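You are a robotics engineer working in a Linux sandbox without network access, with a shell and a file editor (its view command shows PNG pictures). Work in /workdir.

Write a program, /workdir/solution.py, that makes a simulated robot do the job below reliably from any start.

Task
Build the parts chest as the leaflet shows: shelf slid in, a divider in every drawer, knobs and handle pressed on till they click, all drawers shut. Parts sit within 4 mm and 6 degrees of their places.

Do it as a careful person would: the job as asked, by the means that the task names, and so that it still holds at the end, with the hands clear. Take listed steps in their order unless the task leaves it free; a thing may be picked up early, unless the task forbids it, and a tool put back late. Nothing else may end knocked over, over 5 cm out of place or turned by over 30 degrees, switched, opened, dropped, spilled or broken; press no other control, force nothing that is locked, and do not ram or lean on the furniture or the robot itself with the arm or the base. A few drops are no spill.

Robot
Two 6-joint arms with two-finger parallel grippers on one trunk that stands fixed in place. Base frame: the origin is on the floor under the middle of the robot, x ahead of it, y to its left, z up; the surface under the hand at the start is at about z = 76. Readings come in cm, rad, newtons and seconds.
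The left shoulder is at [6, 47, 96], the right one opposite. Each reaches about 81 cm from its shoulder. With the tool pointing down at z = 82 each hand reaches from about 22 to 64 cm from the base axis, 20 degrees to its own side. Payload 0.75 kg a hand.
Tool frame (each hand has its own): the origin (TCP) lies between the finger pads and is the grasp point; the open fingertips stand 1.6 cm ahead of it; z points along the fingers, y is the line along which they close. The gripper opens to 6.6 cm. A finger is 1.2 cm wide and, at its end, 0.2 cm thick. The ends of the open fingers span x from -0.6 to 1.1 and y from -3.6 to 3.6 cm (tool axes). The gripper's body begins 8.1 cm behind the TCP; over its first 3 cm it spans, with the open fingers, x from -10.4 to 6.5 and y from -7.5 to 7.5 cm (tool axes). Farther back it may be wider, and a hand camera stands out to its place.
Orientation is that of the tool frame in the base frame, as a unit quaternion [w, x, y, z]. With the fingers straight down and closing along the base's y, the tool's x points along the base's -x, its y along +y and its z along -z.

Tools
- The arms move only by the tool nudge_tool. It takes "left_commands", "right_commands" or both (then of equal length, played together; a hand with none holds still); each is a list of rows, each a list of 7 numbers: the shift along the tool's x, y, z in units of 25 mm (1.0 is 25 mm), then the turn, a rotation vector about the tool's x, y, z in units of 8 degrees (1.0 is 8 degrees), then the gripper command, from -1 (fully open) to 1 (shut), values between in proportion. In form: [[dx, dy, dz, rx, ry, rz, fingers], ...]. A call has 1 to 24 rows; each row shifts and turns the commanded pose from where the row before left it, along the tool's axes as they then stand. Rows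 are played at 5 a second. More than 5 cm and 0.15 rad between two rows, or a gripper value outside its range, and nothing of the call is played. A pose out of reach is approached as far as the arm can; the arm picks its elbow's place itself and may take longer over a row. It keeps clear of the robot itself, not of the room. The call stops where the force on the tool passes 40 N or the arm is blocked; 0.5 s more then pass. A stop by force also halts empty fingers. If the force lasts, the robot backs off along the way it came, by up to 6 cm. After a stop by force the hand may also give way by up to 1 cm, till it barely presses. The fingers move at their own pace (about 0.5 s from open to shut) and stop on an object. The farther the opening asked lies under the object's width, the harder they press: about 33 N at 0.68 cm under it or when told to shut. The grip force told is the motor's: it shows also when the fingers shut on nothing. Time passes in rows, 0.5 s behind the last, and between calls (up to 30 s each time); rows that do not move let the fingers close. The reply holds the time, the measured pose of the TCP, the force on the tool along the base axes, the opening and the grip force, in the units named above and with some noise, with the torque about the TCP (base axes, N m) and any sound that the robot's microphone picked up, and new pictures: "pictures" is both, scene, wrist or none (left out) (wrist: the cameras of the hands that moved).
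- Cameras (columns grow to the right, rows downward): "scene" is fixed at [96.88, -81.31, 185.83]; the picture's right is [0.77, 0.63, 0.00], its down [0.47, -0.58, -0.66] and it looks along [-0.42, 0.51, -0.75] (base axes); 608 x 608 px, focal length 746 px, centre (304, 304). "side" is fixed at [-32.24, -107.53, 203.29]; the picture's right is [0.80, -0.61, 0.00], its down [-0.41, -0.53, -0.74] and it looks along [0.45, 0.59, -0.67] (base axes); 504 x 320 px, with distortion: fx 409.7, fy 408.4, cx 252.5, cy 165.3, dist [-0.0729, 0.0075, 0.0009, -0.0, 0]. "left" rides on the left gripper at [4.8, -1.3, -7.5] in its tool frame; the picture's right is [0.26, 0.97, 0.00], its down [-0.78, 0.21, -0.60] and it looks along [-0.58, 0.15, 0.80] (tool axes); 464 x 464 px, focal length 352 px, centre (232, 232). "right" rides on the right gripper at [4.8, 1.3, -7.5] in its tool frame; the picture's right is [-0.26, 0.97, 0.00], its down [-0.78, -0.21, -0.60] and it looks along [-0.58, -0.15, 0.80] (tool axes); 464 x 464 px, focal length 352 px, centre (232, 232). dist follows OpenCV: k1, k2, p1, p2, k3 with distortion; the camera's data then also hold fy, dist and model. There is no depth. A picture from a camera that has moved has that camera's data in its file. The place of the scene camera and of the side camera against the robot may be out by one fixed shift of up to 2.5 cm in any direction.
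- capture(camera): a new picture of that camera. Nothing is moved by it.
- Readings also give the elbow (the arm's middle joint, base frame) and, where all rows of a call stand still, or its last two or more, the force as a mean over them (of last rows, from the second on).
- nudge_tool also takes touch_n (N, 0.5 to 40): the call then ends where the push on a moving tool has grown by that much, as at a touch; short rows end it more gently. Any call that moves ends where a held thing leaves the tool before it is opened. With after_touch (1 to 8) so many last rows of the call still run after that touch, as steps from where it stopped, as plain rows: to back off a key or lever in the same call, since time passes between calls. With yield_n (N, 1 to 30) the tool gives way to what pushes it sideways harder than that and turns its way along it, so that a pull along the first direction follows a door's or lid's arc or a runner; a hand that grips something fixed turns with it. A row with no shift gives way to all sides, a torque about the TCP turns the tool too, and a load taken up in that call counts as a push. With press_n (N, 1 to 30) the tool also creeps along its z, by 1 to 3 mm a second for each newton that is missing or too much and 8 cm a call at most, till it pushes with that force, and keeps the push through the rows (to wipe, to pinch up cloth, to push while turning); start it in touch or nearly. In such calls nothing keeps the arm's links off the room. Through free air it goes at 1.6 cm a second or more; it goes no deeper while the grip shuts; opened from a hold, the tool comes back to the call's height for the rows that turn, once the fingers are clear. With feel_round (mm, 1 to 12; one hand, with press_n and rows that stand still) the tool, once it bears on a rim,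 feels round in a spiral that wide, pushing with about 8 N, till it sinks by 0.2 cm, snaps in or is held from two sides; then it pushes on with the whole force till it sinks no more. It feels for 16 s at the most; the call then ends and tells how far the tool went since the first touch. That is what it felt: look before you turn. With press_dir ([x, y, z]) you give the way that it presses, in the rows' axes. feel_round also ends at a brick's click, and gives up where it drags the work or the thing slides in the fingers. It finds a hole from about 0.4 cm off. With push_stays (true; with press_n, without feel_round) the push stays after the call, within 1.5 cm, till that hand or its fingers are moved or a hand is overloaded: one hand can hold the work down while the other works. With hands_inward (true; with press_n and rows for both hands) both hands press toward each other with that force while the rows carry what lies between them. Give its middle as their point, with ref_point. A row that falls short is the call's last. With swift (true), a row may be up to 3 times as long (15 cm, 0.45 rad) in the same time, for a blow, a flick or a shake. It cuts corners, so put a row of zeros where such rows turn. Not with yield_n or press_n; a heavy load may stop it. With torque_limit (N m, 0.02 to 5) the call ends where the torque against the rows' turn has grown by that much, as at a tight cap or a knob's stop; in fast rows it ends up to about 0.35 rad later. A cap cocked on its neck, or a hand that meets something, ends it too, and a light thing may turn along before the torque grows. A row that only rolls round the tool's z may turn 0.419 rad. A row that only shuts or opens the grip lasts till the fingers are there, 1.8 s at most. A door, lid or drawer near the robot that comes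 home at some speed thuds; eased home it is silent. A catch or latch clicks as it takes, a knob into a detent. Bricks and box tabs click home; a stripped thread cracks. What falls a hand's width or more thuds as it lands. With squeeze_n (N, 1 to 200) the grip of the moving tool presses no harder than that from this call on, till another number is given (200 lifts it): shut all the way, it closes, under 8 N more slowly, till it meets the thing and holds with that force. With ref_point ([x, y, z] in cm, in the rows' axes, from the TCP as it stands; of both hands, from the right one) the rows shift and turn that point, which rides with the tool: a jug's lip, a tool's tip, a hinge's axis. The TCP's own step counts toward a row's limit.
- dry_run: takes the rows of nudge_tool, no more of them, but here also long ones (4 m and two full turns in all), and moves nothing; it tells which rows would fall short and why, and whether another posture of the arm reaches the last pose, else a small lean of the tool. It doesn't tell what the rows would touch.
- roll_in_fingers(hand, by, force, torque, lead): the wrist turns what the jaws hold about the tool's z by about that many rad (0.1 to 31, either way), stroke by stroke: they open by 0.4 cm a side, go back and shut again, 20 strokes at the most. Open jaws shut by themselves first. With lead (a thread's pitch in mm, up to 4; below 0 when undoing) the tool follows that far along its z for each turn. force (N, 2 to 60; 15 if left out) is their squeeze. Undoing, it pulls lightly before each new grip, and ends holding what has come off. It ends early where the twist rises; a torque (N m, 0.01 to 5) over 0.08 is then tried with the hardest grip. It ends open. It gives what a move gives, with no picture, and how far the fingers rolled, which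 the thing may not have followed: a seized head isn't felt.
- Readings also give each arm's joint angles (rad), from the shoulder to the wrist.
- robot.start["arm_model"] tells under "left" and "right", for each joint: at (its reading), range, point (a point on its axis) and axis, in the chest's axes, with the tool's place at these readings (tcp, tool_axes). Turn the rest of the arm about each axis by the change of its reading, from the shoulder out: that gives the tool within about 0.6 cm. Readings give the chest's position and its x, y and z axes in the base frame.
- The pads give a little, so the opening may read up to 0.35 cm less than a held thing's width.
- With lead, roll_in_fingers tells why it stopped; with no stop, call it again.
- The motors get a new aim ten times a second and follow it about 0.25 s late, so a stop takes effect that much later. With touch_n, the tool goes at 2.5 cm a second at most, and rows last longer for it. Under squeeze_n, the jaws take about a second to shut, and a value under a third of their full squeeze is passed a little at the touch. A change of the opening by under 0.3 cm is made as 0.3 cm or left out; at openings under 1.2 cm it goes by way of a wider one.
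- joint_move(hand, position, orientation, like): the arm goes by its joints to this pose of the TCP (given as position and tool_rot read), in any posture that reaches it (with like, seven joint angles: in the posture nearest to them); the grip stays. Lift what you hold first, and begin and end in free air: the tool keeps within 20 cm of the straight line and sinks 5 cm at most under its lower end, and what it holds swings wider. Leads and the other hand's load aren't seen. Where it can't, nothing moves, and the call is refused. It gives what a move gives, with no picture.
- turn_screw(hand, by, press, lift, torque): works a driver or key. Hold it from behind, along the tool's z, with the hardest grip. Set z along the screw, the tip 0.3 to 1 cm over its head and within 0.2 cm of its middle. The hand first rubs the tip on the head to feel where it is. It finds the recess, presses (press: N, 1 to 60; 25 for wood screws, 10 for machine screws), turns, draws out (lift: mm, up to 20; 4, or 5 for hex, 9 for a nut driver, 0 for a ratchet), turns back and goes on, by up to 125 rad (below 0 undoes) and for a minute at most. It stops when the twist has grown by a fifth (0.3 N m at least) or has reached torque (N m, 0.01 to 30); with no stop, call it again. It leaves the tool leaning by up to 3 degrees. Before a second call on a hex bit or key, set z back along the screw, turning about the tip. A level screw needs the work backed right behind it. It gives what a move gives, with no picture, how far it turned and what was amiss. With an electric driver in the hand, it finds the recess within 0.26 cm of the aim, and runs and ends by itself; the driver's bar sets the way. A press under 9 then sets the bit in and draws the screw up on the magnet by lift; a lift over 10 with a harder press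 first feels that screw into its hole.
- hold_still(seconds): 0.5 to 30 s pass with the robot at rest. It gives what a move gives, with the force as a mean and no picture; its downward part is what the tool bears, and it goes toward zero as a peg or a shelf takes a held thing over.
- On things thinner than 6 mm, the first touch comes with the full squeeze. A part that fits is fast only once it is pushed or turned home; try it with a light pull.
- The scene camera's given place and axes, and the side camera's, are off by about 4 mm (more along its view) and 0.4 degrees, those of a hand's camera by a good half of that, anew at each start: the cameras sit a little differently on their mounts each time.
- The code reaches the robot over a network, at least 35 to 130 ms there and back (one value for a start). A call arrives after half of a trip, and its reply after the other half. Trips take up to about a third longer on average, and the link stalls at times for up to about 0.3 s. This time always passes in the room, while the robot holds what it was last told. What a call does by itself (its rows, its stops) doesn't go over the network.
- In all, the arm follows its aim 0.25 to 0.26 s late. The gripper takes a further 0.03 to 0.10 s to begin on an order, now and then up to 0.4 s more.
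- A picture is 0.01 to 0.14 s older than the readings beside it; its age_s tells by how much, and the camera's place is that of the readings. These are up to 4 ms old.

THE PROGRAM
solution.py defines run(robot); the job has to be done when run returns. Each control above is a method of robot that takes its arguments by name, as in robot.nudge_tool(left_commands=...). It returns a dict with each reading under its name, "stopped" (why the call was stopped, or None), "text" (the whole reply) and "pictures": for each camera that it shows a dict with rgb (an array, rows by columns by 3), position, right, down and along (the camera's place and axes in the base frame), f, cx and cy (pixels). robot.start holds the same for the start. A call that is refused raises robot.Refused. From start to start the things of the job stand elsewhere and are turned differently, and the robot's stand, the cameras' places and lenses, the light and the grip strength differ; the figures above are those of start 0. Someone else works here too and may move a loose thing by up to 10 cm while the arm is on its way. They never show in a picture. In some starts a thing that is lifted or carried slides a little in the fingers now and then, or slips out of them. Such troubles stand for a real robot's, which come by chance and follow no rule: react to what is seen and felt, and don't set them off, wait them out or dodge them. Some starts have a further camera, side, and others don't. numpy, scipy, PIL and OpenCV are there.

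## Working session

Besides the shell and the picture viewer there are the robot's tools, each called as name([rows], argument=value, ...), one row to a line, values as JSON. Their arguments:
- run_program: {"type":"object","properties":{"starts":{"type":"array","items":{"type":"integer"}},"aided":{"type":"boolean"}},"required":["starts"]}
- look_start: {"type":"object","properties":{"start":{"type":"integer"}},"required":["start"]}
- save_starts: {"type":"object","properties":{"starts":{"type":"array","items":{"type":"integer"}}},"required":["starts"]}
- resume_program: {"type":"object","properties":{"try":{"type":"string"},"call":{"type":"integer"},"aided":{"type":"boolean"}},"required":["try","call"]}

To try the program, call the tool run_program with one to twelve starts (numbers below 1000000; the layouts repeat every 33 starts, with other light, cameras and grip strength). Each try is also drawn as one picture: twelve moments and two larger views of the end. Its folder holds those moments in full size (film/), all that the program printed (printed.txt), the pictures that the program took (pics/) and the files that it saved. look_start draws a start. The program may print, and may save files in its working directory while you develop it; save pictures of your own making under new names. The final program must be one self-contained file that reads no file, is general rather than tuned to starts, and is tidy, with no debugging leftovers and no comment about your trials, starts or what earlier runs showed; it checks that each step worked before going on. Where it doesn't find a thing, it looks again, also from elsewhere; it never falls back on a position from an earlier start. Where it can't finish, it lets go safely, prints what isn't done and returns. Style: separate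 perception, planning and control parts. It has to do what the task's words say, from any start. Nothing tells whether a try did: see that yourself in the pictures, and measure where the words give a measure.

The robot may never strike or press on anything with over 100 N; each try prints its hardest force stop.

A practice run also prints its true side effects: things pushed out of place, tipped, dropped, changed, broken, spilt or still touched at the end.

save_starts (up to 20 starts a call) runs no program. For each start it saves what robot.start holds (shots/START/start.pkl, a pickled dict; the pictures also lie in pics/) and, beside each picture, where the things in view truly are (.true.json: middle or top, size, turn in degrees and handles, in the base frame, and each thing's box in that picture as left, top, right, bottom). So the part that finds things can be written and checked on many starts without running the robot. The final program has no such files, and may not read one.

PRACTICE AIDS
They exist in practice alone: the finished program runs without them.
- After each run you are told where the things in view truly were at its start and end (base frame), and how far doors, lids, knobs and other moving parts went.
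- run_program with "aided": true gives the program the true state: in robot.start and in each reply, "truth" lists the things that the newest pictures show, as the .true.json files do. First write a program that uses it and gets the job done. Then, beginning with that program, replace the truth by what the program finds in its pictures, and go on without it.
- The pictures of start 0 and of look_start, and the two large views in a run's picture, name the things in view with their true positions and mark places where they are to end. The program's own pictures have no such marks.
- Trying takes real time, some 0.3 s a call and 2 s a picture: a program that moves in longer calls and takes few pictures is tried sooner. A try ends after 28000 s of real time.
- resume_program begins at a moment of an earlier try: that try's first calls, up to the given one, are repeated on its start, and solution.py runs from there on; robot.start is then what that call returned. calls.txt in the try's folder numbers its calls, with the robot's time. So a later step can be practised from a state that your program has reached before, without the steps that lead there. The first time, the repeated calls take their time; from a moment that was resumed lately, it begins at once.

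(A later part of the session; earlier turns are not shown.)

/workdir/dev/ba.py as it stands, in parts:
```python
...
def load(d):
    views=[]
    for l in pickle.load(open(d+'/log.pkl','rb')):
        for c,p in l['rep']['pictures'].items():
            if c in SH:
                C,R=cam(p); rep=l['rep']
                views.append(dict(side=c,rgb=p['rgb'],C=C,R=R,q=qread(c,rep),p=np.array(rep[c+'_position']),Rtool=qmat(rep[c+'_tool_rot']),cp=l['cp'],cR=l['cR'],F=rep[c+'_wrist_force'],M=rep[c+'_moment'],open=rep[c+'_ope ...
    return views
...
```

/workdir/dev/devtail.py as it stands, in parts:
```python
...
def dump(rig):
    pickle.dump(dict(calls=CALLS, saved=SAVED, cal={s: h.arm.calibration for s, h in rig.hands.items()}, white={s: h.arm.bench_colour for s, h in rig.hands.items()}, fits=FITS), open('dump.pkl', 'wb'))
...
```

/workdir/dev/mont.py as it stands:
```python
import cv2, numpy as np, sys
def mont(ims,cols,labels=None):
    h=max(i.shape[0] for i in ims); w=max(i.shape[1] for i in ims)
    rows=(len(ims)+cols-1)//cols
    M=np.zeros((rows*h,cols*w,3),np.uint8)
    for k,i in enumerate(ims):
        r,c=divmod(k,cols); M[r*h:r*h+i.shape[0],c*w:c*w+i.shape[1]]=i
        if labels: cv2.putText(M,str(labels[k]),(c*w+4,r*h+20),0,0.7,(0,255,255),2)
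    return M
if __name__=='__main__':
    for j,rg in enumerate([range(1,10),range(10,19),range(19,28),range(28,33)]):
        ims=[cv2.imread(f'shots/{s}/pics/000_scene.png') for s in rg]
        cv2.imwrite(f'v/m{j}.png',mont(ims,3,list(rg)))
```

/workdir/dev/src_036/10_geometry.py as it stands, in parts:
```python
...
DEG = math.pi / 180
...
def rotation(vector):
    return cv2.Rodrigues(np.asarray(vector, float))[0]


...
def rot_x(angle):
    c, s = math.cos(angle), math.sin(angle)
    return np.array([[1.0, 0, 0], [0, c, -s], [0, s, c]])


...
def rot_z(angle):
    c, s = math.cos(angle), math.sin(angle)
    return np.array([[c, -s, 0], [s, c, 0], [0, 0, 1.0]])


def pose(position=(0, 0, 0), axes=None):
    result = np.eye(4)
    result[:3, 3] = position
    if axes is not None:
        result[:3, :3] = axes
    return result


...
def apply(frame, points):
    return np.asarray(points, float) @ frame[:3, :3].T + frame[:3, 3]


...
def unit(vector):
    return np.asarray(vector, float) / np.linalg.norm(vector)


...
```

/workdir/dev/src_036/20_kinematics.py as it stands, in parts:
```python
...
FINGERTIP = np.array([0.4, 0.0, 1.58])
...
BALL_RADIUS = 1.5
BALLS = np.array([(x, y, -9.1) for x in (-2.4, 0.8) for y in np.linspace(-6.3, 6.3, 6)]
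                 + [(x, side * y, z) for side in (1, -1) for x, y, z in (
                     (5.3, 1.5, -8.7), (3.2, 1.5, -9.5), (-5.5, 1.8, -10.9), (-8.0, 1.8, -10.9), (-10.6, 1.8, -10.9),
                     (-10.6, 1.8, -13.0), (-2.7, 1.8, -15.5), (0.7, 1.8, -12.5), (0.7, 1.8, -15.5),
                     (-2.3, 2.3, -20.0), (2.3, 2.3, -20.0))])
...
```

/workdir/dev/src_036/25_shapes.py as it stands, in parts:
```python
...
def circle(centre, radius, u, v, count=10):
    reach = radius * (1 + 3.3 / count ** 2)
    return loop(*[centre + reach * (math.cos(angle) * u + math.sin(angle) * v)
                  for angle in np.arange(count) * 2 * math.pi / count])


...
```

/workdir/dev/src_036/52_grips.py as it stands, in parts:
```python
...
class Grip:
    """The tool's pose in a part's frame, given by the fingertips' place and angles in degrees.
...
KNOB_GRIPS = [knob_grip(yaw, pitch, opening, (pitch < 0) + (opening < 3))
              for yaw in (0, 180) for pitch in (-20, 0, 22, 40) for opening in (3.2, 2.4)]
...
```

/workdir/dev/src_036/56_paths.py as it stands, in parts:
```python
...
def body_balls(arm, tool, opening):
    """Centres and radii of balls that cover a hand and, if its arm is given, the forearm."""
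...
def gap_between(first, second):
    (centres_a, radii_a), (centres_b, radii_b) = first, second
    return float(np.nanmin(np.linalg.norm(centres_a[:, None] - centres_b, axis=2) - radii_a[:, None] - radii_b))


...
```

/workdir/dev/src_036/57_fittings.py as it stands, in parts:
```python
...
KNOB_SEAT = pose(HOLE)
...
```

```bash
cd /workdir/dev; cat > t_car.py <<'E'
from lib import *
import matplotlib
E
cat > t_car.py <<'E'
from lib import *
from scipy.spatial.transform import Rotation as R
ims=[]
for run,a,b in [('036_start429',1001,1006),('036_start432',1118,1123),('036_start425',1002,1005)]:
    D=pickle.load(open(f'/workdir/runs/{run}/dump.pkl','rb'))
    im=np.full((700,420,3),255,np.uint8); px=lambda p:(int((p[0]-32)*9),int((64-p[1])*9))
    def things(upto):
        out={}
        for n,kw,r in D['calls'][max(0,upto-60):upto][::-1]:
            T=r.get('truth')
            if T:
                T=T['things'] if isinstance(T,dict) else T
                return T
    T0=[r['truth'] for n,kw,r in D['calls'][a-12:a] if r.get('truth')]
    for col,TT in (((0,0,0),T0),((0,0,255),[r['truth'] for n,kw,r in D['calls'][b-1:b+3] if r.get('truth')])):
      for T in TT:
        T=T['things'] if isinstance(T,dict) else T
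        for t in T:
            if 'divider' in t['name'] or 'shelf' in t['name']: continue
            c=np.array(t['centre']); s=np.array(t['size'])[:2]/2; y=t['yaw']*DEG
            P=[c[:2]+rot_z(y)[:2,:2]@(s*k) for k in ((1,1),(1,-1),(-1,-1),(-1,1))]
            cv2.polylines(im,[np.array([px(p) for p in P])],True,col,1)
    print(run)
    for i in range(a,b+1):
        n,kw,r=D['calls'][i-1]; r0=D['calls'][i-2][2]
        if 'left_commands' not in kw: continue
        T=pose(r0['left_position'],R.from_quat(np.roll(r0['left_tool_rot'],-1)).as_matrix())
        zs=[]
        for row in kw['left_commands']:
            T=T@pose(np.array(row[:3])*2.5,rotation(np.array(row[3:6])*8*DEG)); tip=apply(T,FINGERTIP)
            d=unit(T[:3,2]*(1,1,0))
            cv2.circle(im,px(tip),2,(255,0,0),-1); cv2.line(im,px(tip),px(tip+6.7*d),(255,160,0),1); zs.append(round(tip[2]-76-1.4,1))
        print(i,r['left_position'],r['left_opening'],r['left_wrist_force'],zs,[l[:60] for l in r['text'].splitlines() if 'heard' in l])
    ims.append(im)
cv2.imwrite('/workdir/v/a.png',np.hstack(ims))
E
python3 t_car.py
```

```text
036_start429
1001 [42.71, 55.14, 81.01] 5.08 [0.2, -0.4, -4.1] [np.float64(2.2)] []
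1002 [42.52, 55.42, 86.45] 5.08 [1.7, 0.1, -3.7] [np.float64(4.7), np.float64(7.4), np.float64(7.4)] []
1003 [45.3, 4.47, 92.24] 5.03 [-10.0, 8.9, -0.1] [np.float64(8.1), np.float64(8.7), np.float64(9.2), np.float64(9.8), np.float64(10.4), np.float64(11.2), np.float64(11.8), np.float64(11.5), np.float64(12.1), np.float64(12.6), np.float64(13.2), np.float64(13.7), np.float64(13.7), np.float64(13.8), np.float64(13.8), np.float64(13.9), np.float64(13.9), np.float64(14.0), np.float64(14.0), np.float64(14.0)] []
1004 [45.27, 4.15, 92.2] 4.96 [-7.7, 6.5, 2.6] [np.float64(13.0), np.float64(13.0)] []
1005 [45.27, 4.11, 92.2] 4.95 [-7.3, 6.5, 3.7] [np.float64(13.2)] []
1006 [43.77, 2.94, 89.08] 4.83 [3.7, -3.5, 4.6] [np.float64(13.4), np.float64(12.4), np.float64(11.4), np.float64(10.4), np.float64(10.4), np.float64(10.4)] []
036_start432
1118 [49.69, 39.2, 80.96] 5.1 [0.1, -0.5, -4.8] [np.float64(2.1)] []
1119 [49.45, 39.2, 86.01] 5.28 [0.0, 0.4, -4.0] [np.float64(4.6), np.float64(7.1), np.float64(7.1)] []
1120 [46.2, 11.66, 85.53] 5.1 [-8.4, 7.8, 13.6] [np.float64(7.2), np.float64(7.3), np.float64(6.6), np.float64(6.7), np.float64(6.8), np.float64(6.9), np.float64(7.0), np.float64(7.0), np.float64(7.0), np.float64(5.9), np.float64(4.7), np.float64(4.7)] []
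1121 [46.21, 11.31, 85.4] 5.1 [-12.2, 9.4, 24.4] [np.float64(6.1), np.float64(5.1), np.float64(5.1)] []
1122 [46.23, 11.23, 85.4] 5.1 [-6.4, 6.4, 30.1] [np.float64(5.4)] []
1123 [46.22, 11.15, 85.26] 5.1 [-14.4, 9.4, 36.1] [np.float64(5.5), np.float64(5.5), np.float64(5.5)] []
036_start425
1002 [41.93, 33.16, 81.14] 5.08 [4.3, -0.8, -4.8] [np.float64(2.3)] []
1003 [41.79, 33.35, 85.91] 5.08 [-1.3, 0.3, -5.5] [np.float64(4.9), np.float64(7.4), np.float64(7.4)] []
1004 [45.68, 11.68, 85.99] 5.15 [-9.0, 5.0, 0.8] [np.float64(6.5), np.float64(6.5), np.float64(6.5), np.float64(6.6), np.float64(6.6), np.float64(6.6), np.float64(6.7), np.float64(6.7)] []
1005 [45.77, 11.39, 85.91] 5.13 [-9.2, 5.5, 3.6] [np.float64(6.8), np.float64(6.8), np.float64(6.8)] []
```

View /workdir/v/a.png

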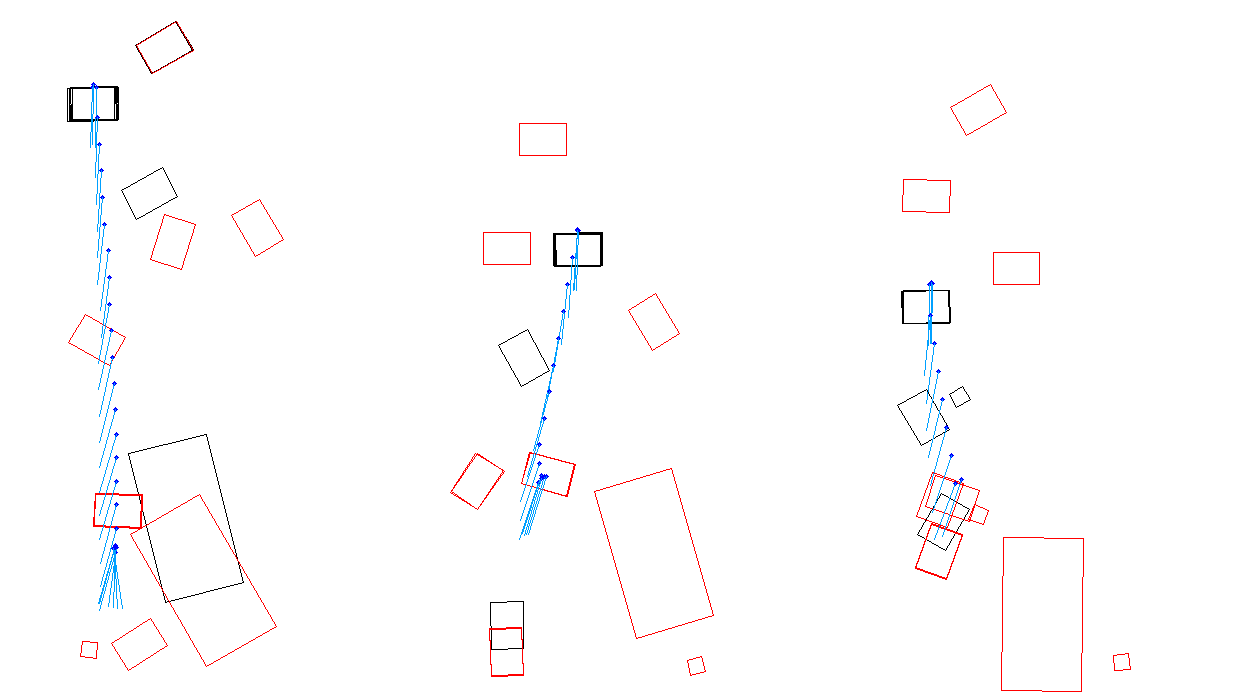

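```bash
cd /workdir/dev; cat > t_mid.py <<'E'
from lib import *
for kp in (22,40):
  kt=[g for g in KNOB_GRIPS if g.yaw==0 and g.pitch==kp][0].pose
  print('knob pitch',kp)
  for x,p in [(2.6,42),(1.5,42),(1.0,42),(0.5,42),(0,42),(-0.5,42),(-1,40),(1,46),(0.5,46),(0,46),(0.5,49),(0,49),(-.5,49)]:
    g=Grip((x,0,1.4),180,p,5.1,6.2)
    holder=body_balls(None,g.pose,5.1)
    gaps=[gap_between(holder, body_balls(None, KNOB_SEAT @ pose(axes=rot_x(roll * DEG)) @ kt, 3.2)) for roll in (-75,-60,-45,-30,0,30,45,60,75)]
    low=min((apply(g.pose,BALLS)[:,2]-BALL_RADIUS).min(),9)
    print(x,p,np.round(gaps,1),'lowest ball',round(low,1))
E
python3 t_mid.py; grep -n "BALL" src/2*; grep -h "MEET" ../runs/03[2356]_*/log.txt | sed -E 's/^\[[0-9]+\] //;s/  */ /g' | awk '{gsub(/[][]/," "); print $4,$5,$6,$10}' | sort | uniq -c | sort -rn | head -30
```

```text
knob pitch 22
2.6 42 [ 7.2  6.4  5.4  2.3 -0.5  2.3  5.4  6.4  7.2] lowest ball 4.3
1.5 42 [ 6.2  5.6  4.4  1.9 -1.4  1.9  4.4  5.6  6.2] lowest ball 4.3
1.0 42 [ 5.7  5.3  4.   1.8 -1.8  1.8  4.   5.3  5.7] lowest ball 4.3
0.5 42 [ 5.2  4.9  3.6  1.8 -2.   1.8  3.6  4.9  5.2] lowest ball 4.3
0 42 [ 4.8  4.5  3.3  1.6 -2.   1.6  3.3  4.5  4.8] lowest ball 4.3
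-0.5 42 [ 4.3  4.   2.9  1.5 -2.   1.5  2.9  4.   4.3] lowest ball 4.3
-1 40 [ 3.9  3.6  2.3  1.3 -2.3  1.3  2.3  3.6  3.9] lowest ball 4.6
1 46 [ 5.7  5.5  4.7  2.1 -0.9  2.1  4.7  5.5  5.7] lowest ball 3.5
0.5 46 [ 5.3  5.   4.3  2.  -1.3  2.   4.3  5.   5.3] lowest ball 3.5
0 46 [ 4.8  4.6  3.9  1.8 -1.7  1.8  3.9  4.6  4.8] lowest ball 3.5
0.5 49 [ 5.3  5.1  4.8  2.2 -0.6  2.2  4.8  5.1  5.3] lowest ball 2.9
0 49 [ 4.8  4.6  4.4  2.  -1.   2.   4.4  4.6  4.8] lowest ball 2.9
-0.5 49 [ 4.4  4.1  3.9  1.9 -1.5  1.9  3.9  4.1  4.4] lowest ball 2.9
knob pitch 40
2.6 42 [7.3 7.2 7.1 5.9 4.4 5.9 7.1 7.2 7.3] lowest ball 4.3
1.5 42 [6.3 6.2 6.  5.  3.3 5.  6.  6.2 6.3] lowest ball 4.3
1.0 42 [5.9 5.7 5.5 4.6 2.8 4.6 5.5 5.7 5.9] lowest ball 4.3
0.5 42 [5.4 5.2 5.1 4.2 2.3 4.2 5.1 5.2 5.4] lowest ball 4.3
0 42 [5.  4.8 4.6 3.9 1.8 3.9 4.6 4.8 5. ] lowest ball 4.3
-0.5 42 [4.6 4.3 4.1 3.5 1.3 3.5 4.1 4.3 4.6] lowest ball 4.3
-1 40 [4.1 3.9 3.7 2.9 0.2 2.9 3.7 3.9 4.1] lowest ball 4.6
1 46 [5.9 5.7 5.6 5.4 3.9 5.4 5.6 5.7 5.9] lowest ball 3.5
0.5 46 [5.5 5.3 5.1 4.9 3.4 4.9 5.1 5.3 5.5] lowest ball 3.5
0 46 [5.  4.8 4.6 4.5 2.9 4.5 4.6 4.8 5. ] lowest ball 3.5
0.5 49 [5.5 5.3 5.1 5.  4.3 5.  5.1 5.3 5.5] lowest ball 2.9
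0 49 [5.1 4.8 4.6 4.5 3.8 4.5 4.6 4.8 5.1] lowest ball 2.9
-0.5 49 [4.6 4.4 4.2 4.  3.3 4.  4.2 4.4 4.6] lowest ball 2.9
src/20_kinematics.py:18:BALL_RADIUS = 1.5
src/20_kinematics.py:19:BALLS = np.array([(x, y, -9.1) for x in (-2.4, 0.8) for y in np.linspace(-6.3, 6.3, 6)]
     82 82.5 60. 22.5 45.
     62 82.5 75. 0. -45.
     51 80.5 75. 0. -45.
     36 82.5 120. 22.5 -45.
     14 85. 75. 0. -45.
     13 89. 120. 0. -45.
     12 80.5 120. 22.5 -45.
     11 80.5 75. 22.5 45.
      9 80.5 60. 22.5 45.
      6 85. 60. 22.5 45.
      5 89. 75. 0. -45.
      4 80.5 90. 22.5 -45.
      3 85. 75. 22.5 45.
      3 82.5 75. 15. 30.
      3 82.5 60. 15. 30.
      1 82.5 75. 0. -30.
      1 82.5 105. 15. -30.
```

```bash
cd /workdir/dev; sed -n 1,200p src/25*
```

```text
# ---------------------------------------------------------------------------
# The parts' shapes. A part's x runs from its front to its back, its z upward.
# ---------------------------------------------------------------------------


class Shape:
    """Solid boxes, and the edges that show in pictures, cut into short pieces.

    An edge is (start, end, radius); one with a radius is the axis of a rod whose outline shows.
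    A lump is a cloud of points on a round body whose outline shows.
    Boxes that stand for rods hide only what lies behind their cores, which are smaller by the inset.
    The emphasis tells how much a change of lightness, of warmth and of greenness counts as an edge.
    """

    def __init__(self, name, boxes, edges, piece=1.0, opaque=True, lumps=(), inset=0.0, emphasis=(1, 1, 1)):
        self.name, self.opaque, self.lumps, self.inset, self.emphasis = name, opaque, list(lumps), inset, emphasis
        bounds = np.sort(np.array(boxes, float).reshape(-1, 3, 2), axis=2)
        self.centres, self.halves = bounds.mean(2), np.diff(bounds, axis=2)[..., 0] / 2
        self.low, self.high = bounds[..., 0].min(0, initial=0), bounds[..., 1].max(0, initial=0)
        self.middle = (self.low + self.high) / 2
        pieces = []
        for start, end, radius in edges:
            start, end = np.array(start, float), np.array(end, float)
            count = max(1, round(np.linalg.norm(end - start) / piece))
            pieces += [np.r_[start + (end - start) * (index + 0.5) / count, (end - start) / count, side]
                       for index in range(count) for side in {radius, -radius}]
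        pieces = np.reshape(pieces, (-1, 7))
        self.points, self.spans, self.radii = pieces[:, :3], pieces[:, 3:6], pieces[:, 6]

    def underside(self):
        """Points on the bottom and round the top of the box that holds the shape."""
        xs, ys = (np.linspace(low, high, int((high - low) / 1.6) + 2) for low, high in zip(self.low, self.high[:2]))
        return np.array([(x, y, self.low[2]) for x in xs for y in ys]
                        + [(x, y, self.high[2]) for x in xs[[0, -1]] for y in ys[[0, -1]]])

    def resting(self, attitude):
        """Its frame over the origin when it touches the ground in some attitude, and the block that it then fills."""
        half = np.abs(attitude) @ (self.high - self.middle)
        return pose(half * Z - attitude @ self.middle, attitude), block(self.name, *half * (1, 1, 2))

    def joined(self, other, offset, marked=True):
        """This shape with another set square into it, whose edges count only if it is marked."""
        whole = copy.copy(self)
        if other.opaque:
            whole.centres = np.vstack([self.centres, other.centres + offset])
            whole.halves = np.vstack([self.halves, other.halves])
        if marked:
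            whole.points = np.vstack([self.points, other.points + offset])
            whole.spans, whole.radii = np.vstack([self.spans, other.spans]), np.r_[self.radii, other.radii]
            whole.lumps = self.lumps + [lump + offset for lump in other.lumps]
        return whole


def strokes(*points, radius=0.0):
    return [(start, end, radius) for start, end in zip(points, points[1:])]


def loop(*points):
    return strokes(*points, points[0])


def level_loop(x0, x1, half_width, z):
    return loop((x0, -half_width, z), (x1, -half_width, z), (x1, half_width, z), (x0, half_width, z))


def circle(centre, radius, u, v, count=10):
    reach = radius * (1 + 3.3 / count ** 2)
    return loop(*[centre + reach * (math.cos(angle) * u + math.sin(angle) * v)
                  for angle in np.arange(count) * 2 * math.pi / count])


def lathed(*profile):
    return np.array([(x, radius * math.cos(angle), radius * math.sin(angle))
                     for x, radius in profile for angle in np.arange(0, 360, 15) * DEG])


def both_sides(edges):
    flip = np.array([1, -1, 1])
    return edges + [(start * flip, end * flip, radius) for start, end, radius in edges]


def block_edges(half_depth, half_width, height):
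    return (level_loop(-half_depth, half_depth, half_width, height)
            + level_loop(-half_depth, half_depth, half_width, 0)
            + both_sides([((x, half_width, 0), (x, half_width, height), 0.0)
                          for x in (-half_depth, half_depth)]))


def paired(x0, x1, y0, y1, z0, z1):
    return [(x0, x1, y0, y1, z0, z1), (x0, x1, -y0, -y1, z0, z1)]


def block(name, half_depth, half_width, height):
    return Shape(name, [(-half_depth, half_depth, -half_width, half_width, 0, height)],
                 block_edges(half_depth, half_width, height))


CASE_FRONT, CASE_FLOOR, CASE_LEDGE, CASE_TOP, SOCKET_TOP = -4.45, 1.35, 5.48, 9.85, 10.7
BAY_PITCH, SOCKET_Y = 5.58, 4.0
SHELF_PLATE, RIB_Y, RIB_TOP = 0.12, 2.79, 1.5
SILL_EDGES = ([edge for z in (1.23, CASE_FLOOR) for edge in strokes((-4.45, -8.35, z), (-4.45, 8.35, z))]
              + both_sides([((-4.33, y, CASE_FLOOR), (-4.33, y, 2.73), 0.0) for y in (2.73, 2.85)]))
CASE = Shape(
    "case",
    [(-4.45, 4.45, -8.5, 8.5, 0, CASE_FLOOR), (-4.45, 4.45, -8.5, 8.5, 9.72, CASE_TOP),
     (4.3, 4.45, -8.5, 8.5, 0, CASE_TOP), *paired(-4.45, 4.45, 8.35, 8.5, 0, CASE_TOP),
     *paired(-0.55, 0.55, 3.45, 4.55, CASE_TOP, SOCKET_TOP)],
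    block_edges(4.45, 8.5, CASE_TOP) + SILL_EDGES + strokes((-4.45, -8.35, 9.72), (-4.45, 8.35, 9.72))
    + both_sides(circle((0, SOCKET_Y, SOCKET_TOP), 0.7, X, Y, 8) + circle((0, SOCKET_Y, SOCKET_TOP), 0.35, X, Y, 6)
                 + strokes((0, SOCKET_Y, 10.0), (0, SOCKET_Y, 10.65), radius=0.7)),
    piece=1.4)

SHELF = Shape(
    "shelf",
    [(-4.2, 4.2, -8.2, 8.2, 0, SHELF_PLATE), *paired(-4.2, 4.2, 2.72, 2.84, 0, RIB_TOP)],
    both_sides(strokes((-4.2, 0, SHELF_PLATE), (-4.2, 7.95, SHELF_PLATE), (-3.6, 8.2, SHELF_PLATE),
                       (3.6, 8.2, SHELF_PLATE), (4.2, 7.95, SHELF_PLATE), (4.2, 0, SHELF_PLATE))
               + strokes((-4.2, 2.72, SHELF_PLATE), (-4.2, 2.72, RIB_TOP), (4.2, 2.72, RIB_TOP),
                         (4.2, 2.72, SHELF_PLATE))
               + strokes((-4.2, 0, 0), (-4.2, 7.95, 0)) + strokes((4.2, 0, 0), (4.2, 7.95, 0))
               + strokes((-4.2, 2.84, SHELF_PLATE), (-4.2, 2.84, RIB_TOP), (4.2, 2.84, RIB_TOP),
                         (4.2, 2.84, SHELF_PLATE))),
    piece=1.3)

DRAWER_END, DRAWER_SIDE, DRAWER_TOP, DRAWER_WALL = 4.16, 2.52, 3.6, 0.12
GROOVE = np.array([0.3, 0.0, DRAWER_WALL])
HOLE = np.array([-DRAWER_END, 0.0, 1.8])
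DRAWER = Shape(
    "drawer",
    [(-4.16, 4.16, -2.52, 2.52, 0, 0.12), (-4.16, -4.04, -2.6, 2.6, 0, 3.6), (4.04, 4.16, -2.52, 2.52, 0, 3.6),
     *paired(-4.16, 4.16, 2.4, 2.52, 0, 3.6)],
    [edge for x, y in ((-DRAWER_END, 2.6), (DRAWER_END, DRAWER_SIDE))
     for edge in loop((x, -y, 0), (x, y, 0), (x, y, DRAWER_TOP), (x, -y, DRAWER_TOP))]
    + both_sides([((-4.04, DRAWER_SIDE, z), (DRAWER_END, DRAWER_SIDE, z), 0.0) for z in (0, DRAWER_TOP)])
    + level_loop(-4.04, 4.04, 2.4, DRAWER_TOP) + circle(HOLE, 0.38, Y, Z, 8))

# A dropped drawer may come to rest aslant on something, on an end, on a side or upside down
SLANTS = [DRAWER.resting(rotation(sign * tilt * DEG * axis))[0]
          for sign in (1, -1) for axis, tilt in ((Y, 9), (Y, 19), (X, 14), (X, 28))]
TUMBLES = [DRAWER.resting(rotation(sign * 90 * DEG * axis)) for sign in (1, -1) for axis in (X, Y)]
ON_ITS_BACK, UPSIDE_DOWN = (DRAWER.resting(attitude)[0] for attitude in (rot_y(90 * DEG), rot_x(180 * DEG)))

DIVIDER_TOP = 3.2
DIVIDER = Shape(
    "divider",
    [(-0.08, 0.08, -2.35, 2.35, 0, DIVIDER_TOP)],
    [edge for x in (-0.08, 0.08) for edge in loop((x, -2.35, 0), (x, 2.35, 0), (x, 2.35, 3.2), (x, -2.35, 3.2))],
    piece=0.8)

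KNOB_RADIUS, KNOB_LENGTH, PIN_LENGTH = 0.8, 1.6, 0.8
KNOB = Shape(
    "knob", [(-KNOB_LENGTH, 0, -0.8, 0.8, -0.8, 0.8), (0, PIN_LENGTH, -0.3, 0.3, -0.3, 0.3)], [], opaque=False,
    lumps=[lathed((-1.6, 0.66), (-1.53, 0.76), (-1.4, 0.81), (-1.0, 0.82), (-0.55, 0.81), (0, 0.68)),
           lathed((0, 0.31), (0.3, 0.31), (0.6, 0.31), (0.8, 0.18))])

WIRE_RADIUS, BAR_Z, HANDLE_PIN = 0.46, 2.55, 0.7
COLLAR, PIN = lathed((0, 0.6), (0.2, 0.6), (0.3, 0.5)), lathed((0, 0.28), (-0.3, 0.28), (-0.56, 0.28), (-0.72, 0.17))
HANDLE = Shape(
    "handle",
    [(-0.46, 0.46, -3.8, 3.8, 2.1, 3.0), *paired(-0.5, 0.5, 3.5, 4.5, 0, 2.2),
     *paired(-0.28, 0.28, 3.72, 4.28, -HANDLE_PIN, 0)],
    both_sides(strokes((0, 0, BAR_Z), (0, 2.8, BAR_Z), (0, 3.4, 2.39), (0, 3.84, 1.95), (0, 4, 1.35), (0, 4, 0.4),
                       radius=WIRE_RADIUS)),
    piece=0.5, inset=0.13, emphasis=(0.5, 2, 1.3),
    lumps=[lump[:, ::-1] + Y * y for y in (-SOCKET_Y, SOCKET_Y) for lump in (COLLAR, PIN)])
HANDLE_LYING, HANDLE_STANDING = pose((BAR_Z, 0, 0.62), rot_y(-93.5 * DEG)), pose(Z * HANDLE_PIN)

CASE_MARKS = Shape(
    "floor and ribs", [],
    SILL_EDGES + both_sides(strokes((-4.3, RIB_Y, 2.73), (3.0, RIB_Y, 2.73))
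                            + strokes((-4.3, 8.35, CASE_FLOOR), (3.0, 8.35, CASE_FLOOR))), opaque=False)
DRAWER_MARKS = Shape(
    "hole and groove", [],
    circle(HOLE, 0.38, Y, Z, 10)
    + both_sides([((x, y, 0.6), (x, y, 3.2), 0.0) for x, y in ((0.44, 2.05), (0.72, 2.05), (0.72, 2.4))]),
    opaque=False)

RACK = block("rack", 3.2, 10.1, 1.6)
SLOTS = [pose((0, y, 0.8), rot_z(math.pi / 2)) for y in 3.2 * np.arange(-2.5, 3)]
LONG_STRIP = block("long strip", 2.0, 11.75, 1.2)
SHORT_STRIP = block("short strip", 2.0, 5.5, 1.2)
REST = Shape("rest", [*paired(-4.0, 4.0, 4.3, 5.8, 0, 1.6), (-1.2, 1.2, -4.3, 4.3, 0, 0.8)],
             both_sides(loop((-4, 4.3, 1.6), (4, 4.3, 1.6), (4, 5.8, 1.6), (-4, 5.8, 1.6))))
LEAFLET_LEAN = 22 * DEG
LEAFLET = Shape("leaflet", [(0, 8, -21, 21, -1, 30.6)],
                loop((0, -21, 0.4), (0, 21, 0.4), (0, 21, 30.6), (0, -21, 30.6)), piece=2.5, opaque=False)


@functools.lru_cache
def hand_shape(opening):
    """A hand as it hides things from the other hand's camera."""
    depths = np.array([1.6, 0.6, -0.6, -2.0, -3.6, -7.7])
    low, high, inner, outer = (np.interp(-depths, -FINGER[:, 0], column) for column in FINGER.T[1:])
    fingers = [box for k in range(1, len(depths))
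               for box in paired(low[k] - 0.1, high[k] + 0.1, opening / 2 + inner[k - 1], opening / 2 + outer[k] + 0.1,
                                 depths[k], depths[k - 1])]
    return Shape("hand", fingers + [(-3.9, 2.3, -7.7, 7.7, -10.4, -7.6), (2, 6.7, -3, 3, -10, -7.2),
                                    (-12, -3, -3.2, 3.2, -14.3, -9.5), (-4.1, 3, -3.2, 3.2, -23, -10)], [])
```

```bash
cd /workdir/dev; ls src; wc -l src/*; cat src/52*
```

```text
00_head.py
10_geometry.py
20_kinematics.py
25_shapes.py
30_views.py
40_edges.py
45_finding.py
47_stock.py
48_closeup.py
50_relief.py
52_grips.py
55_routes.py
56_paths.py
57_fittings.py
58_stations.py
60_control.py
70_skills.py
75_docking.py
80_job.py
    23 src/00_head.py
   130 src/10_geometry.py
   136 src/20_kinematics.py
   199 src/25_shapes.py
   194 src/30_views.py
   206 src/40_edges.py
   308 src/45_finding.py
   165 src/47_stock.py
    66 src/48_closeup.py
    77 src/50_relief.py
   107 src/52_grips.py
   283 src/55_routes.py
   223 src/56_paths.py
   155 src/57_fittings.py
   132 src/58_stations.py
   212 src/60_control.py
   357 src/70_skills.py
   182 src/75_docking.py
   291 src/80_job.py
  3446 total
# ---------------------------------------------------------------------------
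# Planning: the ways to hold each part
# ---------------------------------------------------------------------------


class Grip:
    """The tool's pose in a part's frame, given by the fingertips' place and angles in degrees.

    The hand may lean at the approach; the part then rights itself in the fingers.
    They close to the width, or to at most the slack more.
    """

    def __init__(self, tips, yaw, pitch, width, opening, cost=0.0, lean=0.0, slack=0.0, resting=np.eye(4)):
        self.pose, self.approach = (inverse(resting) @ pose(tips, tool_axes(yaw * DEG, pitch * DEG, angle * DEG))
                                    @ pose(-FINGERTIP) for angle in (0, lean))
        self.tips, self.yaw, self.pitch, self.lean = np.array(tips, float), yaw, pitch, lean
        self.width, self.slack, self.opening, self.cost = width, slack, opening, cost

    def price(self, arm):
        return self.cost + 1.5 * arm.setbacks[self]


def lowest_tips(pitch, gap):
    """The height of the fingertips' middle when their lower corner is a gap above a surface."""
    return gap + 0.5 * abs(math.sin(pitch * DEG))


CASE_GRIPS = [Grip((0, y, CASE_TOP + lowest_tips(pitch, 0.05)), yaw, pitch, 1.4, 3.2,
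                   pitch / 25 + abs(math.cos(yaw * DEG)))
              for y in (-SOCKET_Y, SOCKET_Y) for yaw in np.add.outer((0, 180), (0, 45, 67.5, 90, 112.5, 135)).flat
              for pitch in (0, 20, 35)]

SHELF_GRIPS = [Grip((x * math.cos(yaw * DEG), y, SHELF_PLATE + lowest_tips(pitch, 0.15 + abs(lean) / 60)), yaw, pitch,
                    0.12, 2.0, abs(lean) / 2.5 + abs(x) / 5 + 2 * (pitch > 45), lean, abs(lean) / 35)
               for y in (-RIB_Y, RIB_Y) for yaw in (0, 180) for lean in (0, -8, 8, -16, 16, -24, 24, -31, 31)
               for x, pitch in ((0, 0), (0, 20), (0, 40), (-2.7, 25), (-2.7, 40), (-2.7, 50))
               if abs(lean) < 20 or pitch < 30]

DIVIDER_GRIPS = [Grip((0, 0, DIVIDER_TOP - 1.1), yaw, pitch, 0.16, 1.8, pitch / 20)
                 for yaw in (90, -90) for pitch in (0, 15, 30)]

DRAWER_GRIPS = [Grip((x * math.cos(yaw * DEG), 0, z), yaw, pitch, 5.1, 6.2, abs(x) / 5 + (z > 2) * 2 + (pitch < 0))
                for yaw in (0, 180) for z in (1.4, 2.4)
                for x, pitch in ((2.3, -20), (2.3, 0), (0, 0), (0.5, 20), (1, 40), (-2.6, 25), (-2.6, 42))]

SPARE_GRIPS = [Grip((x * math.cos(yaw * DEG), 0, 1.4), yaw, pitch, 5.1, 6.2, 3)
               for yaw in (0, 180) for x, pitch in ((-2.6, 13), (-1.2, 22), (0.5, 30), (2, 35))]

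# To slide a drawer in, the camera has to look toward the case
SLIDING_GRIPS = [grip for grip in DRAWER_GRIPS if grip.yaw == 0]

WALL_GRIPS = [Grip((x, math.sin(yaw * DEG), DRAWER_TOP - 1.1), yaw, pitch, 0.12, 2.0, 7)
              for x in (-4.1, 4.1) for yaw in (-90, 90) for pitch in (0, 25, 45)]
TUMBLED_GRIPS = [Grip(Z * (outline.high[2] - 1.8), yaw, pitch, 2 * outline.high[1], 2 * outline.high[1] + 1.1, 2,
                      resting=frame) for frame, outline in TUMBLES for yaw in (0, 180) for pitch in (0, 20)]
OVERTURNED_GRIPS = [Grip(grip.tips, grip.yaw, grip.pitch, grip.width, grip.opening, grip.cost, resting=UPSIDE_DOWN)
                    for grip in DRAWER_GRIPS + SPARE_GRIPS]


def knob_grip(yaw, pitch, opening, cost, slack=0.0, gap=0.2, back=1.1, ahead=0.0):
    """Along the knob the fingers take it that far back from its neck; across it they span its pin, too."""
    middle = -X * np.interp(abs(math.sin(yaw * DEG)), (0, 1), (back, 0.45))
    ahead += 0.4 * math.sin(pitch * DEG)
    tips = middle + ahead * rot_z(yaw * DEG)[:, 0] + Z * (lowest_tips(pitch, gap) - KNOB_RADIUS)
    return Grip(tips, yaw, pitch, KNOB_RADIUS * 2, opening, cost, slack=slack)


KNOB_GRIPS = [knob_grip(yaw, pitch, opening, (pitch < 0) + (opening < 3))
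              for yaw in (0, 180) for pitch in (-20, 0, 22, 40) for opening in (3.2, 2.4)]
ROUGH_KNOB_GRIPS = ([knob_grip(yaw, pitch, 3.4, 3 + pitch / 20 + 2 * (yaw % 90 == 60), slack=0.9)
                     for yaw in range(0, 360, 30) if yaw % 180 for pitch in (0, 25, 40, 49)]
                    + [knob_grip(yaw, 49, 3.2, 3) for yaw in (0, 180)])
# For a knob that has rolled against something
TIGHT_KNOB_GRIPS = [knob_grip(yaw, pitch, min(3.1, 2.4 + 1.1 * abs(math.sin(yaw * DEG))), 9, 0.9, 0.45, 0.8, ahead)
                    for yaw in range(0, 360, 15) for pitch, ahead in ((20, -0.3), (0, 0.3), (20, 0.3))]

LEG_GRIPS = [Grip((BAR_Z - 0.95 + 0.35 * math.sin(pitch * DEG), y, lowest_tips(pitch, 0.05)), yaw,
                  pitch * math.cos(yaw * DEG), 0.95, 2.0, (25 - pitch) / 10, resting=HANDLE_LYING)
             for y in (-SOCKET_Y, SOCKET_Y) for yaw in (0, 180) for pitch in (15, 25)]
LYING_GRIPS = ([Grip((0, y, lowest_tips(pitch, 0.05)), yaw, pitch, 0.93, 2.4, abs(y) / 2 + pitch / 20,
                     resting=HANDLE_LYING)
                for y in (-1.8, 0, 1.8) for yaw in (-90, 90) for pitch in (0, 20, 40)]
               + [Grip((BAR_Z - 0.95 + 0.35 * math.sin(pitch * DEG) * math.cos(yaw * DEG), y, lowest_tips(pitch, 0.05)),
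                       yaw, pitch, 0.95, 2.0, 2 + pitch / 20, slack=0.2, resting=HANDLE_LYING)
                  for y in (-SOCKET_Y, SOCKET_Y) for yaw in (0, 180) for pitch in (0, 20, 40)])
BAR_GRIPS = [Grip((0, 0, BAR_Z - 0.9), yaw, pitch, 0.93, 2.6, abs(pitch) / 20)
             for yaw in (-90, 90) for pitch in (-15, 0, 15, 30)]

GRIPS = {CASE: CASE_GRIPS, SHELF: SHELF_GRIPS, DIVIDER: DIVIDER_GRIPS, DRAWER: DRAWER_GRIPS + SPARE_GRIPS,
         KNOB: KNOB_GRIPS + ROUGH_KNOB_GRIPS + TIGHT_KNOB_GRIPS, HANDLE: LEG_GRIPS + LYING_GRIPS + BAR_GRIPS}
STANCES = {KNOB: [pose(Z * KNOB_RADIUS)], HANDLE: [HANDLE_LYING, HANDLE_STANDING]}

# Where the shut fingertips bear on a part to push it home
PUSHES = {SHELF: [Grip((-4.7, y, -0.4), 0, pitch, 0, 0, abs(pitch - 36) / 10)
                  for y in (-RIB_Y, RIB_Y) for pitch in (36, 45)],
          DRAWER: [Grip((-DRAWER_END - KNOB_LENGTH - 0.4, 0, 1.5), 0, pitch, 0, 0, abs(pitch - 36) / 10)
                   for pitch in (36, 45)],
          DIVIDER: [Grip(Z * DIVIDER_TOP, yaw, pitch, 0, 0, pitch / 10) for yaw in (0, 180) for pitch in (0, 15)],
          HANDLE: [Grip(Z * BAR_Z - WIRE_RADIUS * tool_axes(yaw * DEG, pitch * DEG)[:, 2], yaw, pitch, 0, 0,
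                        abs(pitch) / 8 + abs(lean) / 15, lean)
                   for yaw in (0, 180) for pitch in (-10, 0, 10, 20) for lean in (0, -20, 20, -35, 35)]}


def grips_for(thing):
    """A drawer can also be taken by an end wall that has no knob."""
    walls = [grip for grip in WALL_GRIPS if thing.shape is DRAWER and (grip.tips[0] > 0 or not thing.parts(KNOB))]
    return OVERTURNED_GRIPS if thing.overturned else GRIPS[thing.shape] + walls + TUMBLED_GRIPS * thing.askew
```

```bash
cd /workdir/dev; cat src/58*
```

```text
# ---------------------------------------------------------------------------
# Planning: where things have to stand for each step, and which hand takes them how
# ---------------------------------------------------------------------------

STORE_Y, WATCHED_Y = 17.0, -15.0
# How the case may creep over the bench while the drawers are pushed in
CREEPS = [pose(2.2 * X, rot_z(yaw * DEG)) for yaw in (-4, 3)]
WAYS_IN = {SHELF: X, DRAWER: X, DIVIDER: -Z, HANDLE: -Z}


def finite_ways(arm, grips, costs):
    return [(arm, grip, cost) for grip, cost in zip(grips, costs) if cost < np.inf]


def push_poses(part, push):
    """Tool poses on a part's target: to look at the part from, to start pushing at and to end at."""
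    short = distance(part.frame, part.seat)
    start, end = (shifted(part.seat @ push.approach, -WAYS_IN[part.shape] * back) for back in (short + 0.6, -0.3))
    return hovering(shifted(start, -WAYS_IN[part.shape] * 1.2)), start, end


def push_costs(ways, part, relief, targets):
    """The cost of pushing a part home: a row for each frame of its target and a column for each way (arm, push)."""
    return np.stack([station_costs(arm, relief, targets, push_poses(part, push), 1.0)
                     + push.price(arm) for arm, push in ways], 1)


class Stations:
    """The costs of the places at which the steps may be done, and the ways (arm, grip, cost of going on) to do them.

    The right arm fits the shelf, the dividers and the knobs; the left one holds the drawers and slides them in.
    """

    def __init__(self, world, left, right):
        self.world, self.left, self.right = world, left, right
        self.reaches = {}

    def hindered(self, relief, cases, margin):
        """For each frame of the case, the number of other parts from which it alone keeps the hands."""
        counts = np.zeros(len(cases))
        for thing in [thing for thing in relief.things if thing.shape in PARTS]:
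            key = thing, thing.frame.tobytes()
            if key not in self.reaches:
                bare = Relief(self.world, *[other for other in self.world.things if other.shape in PARTS])
                self.reaches[key] = reaching_points((self.left, self.right), bare, thing)
            if self.reaches[key]:
                counts += in_the_way(cases, self.reaches[key], margin)
        return counts

    @property
    def handle_grips(self):
        return BAR_GRIPS if any(handle.frame[2, 2] > 0.5 for handle in self.world.all(HANDLE)) else LEG_GRIPS

    def case_for_handle(self, relief, frames):
        arms = (self.left, self.right)
        setting = np.min([handle_costs(arm, relief, frames, grip)
                          for arm in arms for grip in self.handle_grips], axis=(0, 2))
        pushing = np.min([arm.strain(frames @ shifted(HANDLE_SEAT @ push.approach, 4 * Z)) + push.cost
                          for arm in arms for push in PUSHES[HANDLE] if push.yaw == 0], axis=0)
        return 0.7 * setting + 0.3 * pushing

    def filling_costs(self, relief, frames):
        costs, good = np.zeros(len(frames)), np.arange(len(frames))
        for bay in [bay for bay in BAYS if bay[1, 3]]:
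            sliding = slide_costs(self.left, relief, frames[good], DRAWER, [bay], DRAWER_GRIPS[5:6])[:, 0]
            costs[good] = np.maximum(costs[good], 1.5 * sliding)
            good = np.flatnonzero(costs < np.inf)
        costs[good] += self.case_for_handle(relief, frames[good])
        costs[good[~relief.clears(frames[good], CASE.underside, 0.2, -1.0)]] = np.inf
        return costs

    def case_for_drawers(self, relief, frames):
        """Once filled the case stays, so all parts have to be within reach, and the handle has to be set on there."""
        costs = self.filling_costs(relief, frames)
        good = np.flatnonzero(costs < np.inf)
        cases = frames[good]
        costs[good] += np.sum([np.clip(self.filling_costs(relief, cases @ creep) - costs[good], 0, 20) / 3
                               for creep in CREEPS], axis=0)
        for handle in self.world.all(HANDLE):
            costs[good] += 12 * ramp(np.linalg.norm(cases[:, :2, 3] - handle.frame[:2, 3], axis=1), 19, 13)
        costs[good] += np.where(self.hindered(relief, cases, 0.4) > 0, np.inf, 5 * self.hindered(relief, cases, 1.3))
        return costs

    def case_for_shelf(self, relief, frames):
        """The left hand has to be able to look into the case's front."""
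        costs = 1.5 * slide_costs(self.right, relief, frames, SHELF, [SHELF_SEAT], SHELF_GRIPS[3:5]).max(1)
        costs[(frames[:, 1, 3] < WATCHED_Y) | (frames[:, 1, 0] > 0.6)] = np.inf
        good = np.flatnonzero(costs < np.inf)
        costs[good] += np.minimum(self.case_for_drawers(relief, frames[good]), MOVE_PRICE)
        costs[good] += 1.5 * MOVE_PRICE * np.sqrt(self.hindered(relief, frames[good], 1.0))
        return costs

    def shelf_ways(self, relief, case):
        costs = slide_costs(self.right, relief, case.frame[None], SHELF, twins(SHELF_SEAT), SHELF_GRIPS)[0]
        return finite_ways(self.right, SHELF_GRIPS, costs)

    def dividing_costs(self, ways, relief, drawers):
        costs = np.stack([divider_costs(arm, relief, drawers, grip).min(1) + cost for arm, grip, cost in ways], 1)
        return np.where(drawers[:, 1:2, 3] > WATCHED_Y, costs, np.inf)

    def stored(self, ways):
        return lambda relief, frames: readiness(ways, relief, frames) + 2 * MOVE_PRICE * (frames[:, 1, 3] < STORE_Y)

    @property
    def holding_ways(self):
        """A drawer that gets its knob is held at its back, best with the camera looking at its front."""
        return [(self.left, grip, 10.0 * (grip.yaw == 0)) for grip in DRAWER_GRIPS
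                if grip.tips[0] > 2 and grip.tips[2] < 2 and grip.pitch in (-20, 42)]

    @property
    def knob_ways(self):
        return [(self.right, grip, (grip.pitch - 22) / 6) for grip in KNOB_GRIPS if grip.yaw == 0 and grip.pitch >= 20]

    @property
    def sliding_ways(self):
        return [(self.left, grip, 0.0) for grip in DRAWER_GRIPS[5:7]]

    def bay_ways(self, relief, case, bay):
        costs = slide_costs(self.left, relief, case.frame[None], DRAWER, [bay], SLIDING_GRIPS)[0]
        return finite_ways(self.left, SLIDING_GRIPS, costs)

    def handle_ways(self, relief, case):
        grips = LEG_GRIPS + BAR_GRIPS * (self.handle_grips is BAR_GRIPS)
        return [way for arm in (self.left, self.right) for way in finite_ways(
            arm, grips, [handle_costs(arm, relief, case.frame[None], grip).min() for grip in grips])]

    def readiest(self, things, worth):
        """The thing that stands best for a step, or else the one that is easiest to move."""
        def rank(thing):
            moving = 2 * MOVE_PRICE + taking_cost((self.left, self.right), self.world, thing) + thing.frame[1, 3] / 20
            return min(worth(Relief(self.world, thing), thing.frame[None])[0], moving) + 3 * thing.setbacks
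        return min(things, key=rank)
```

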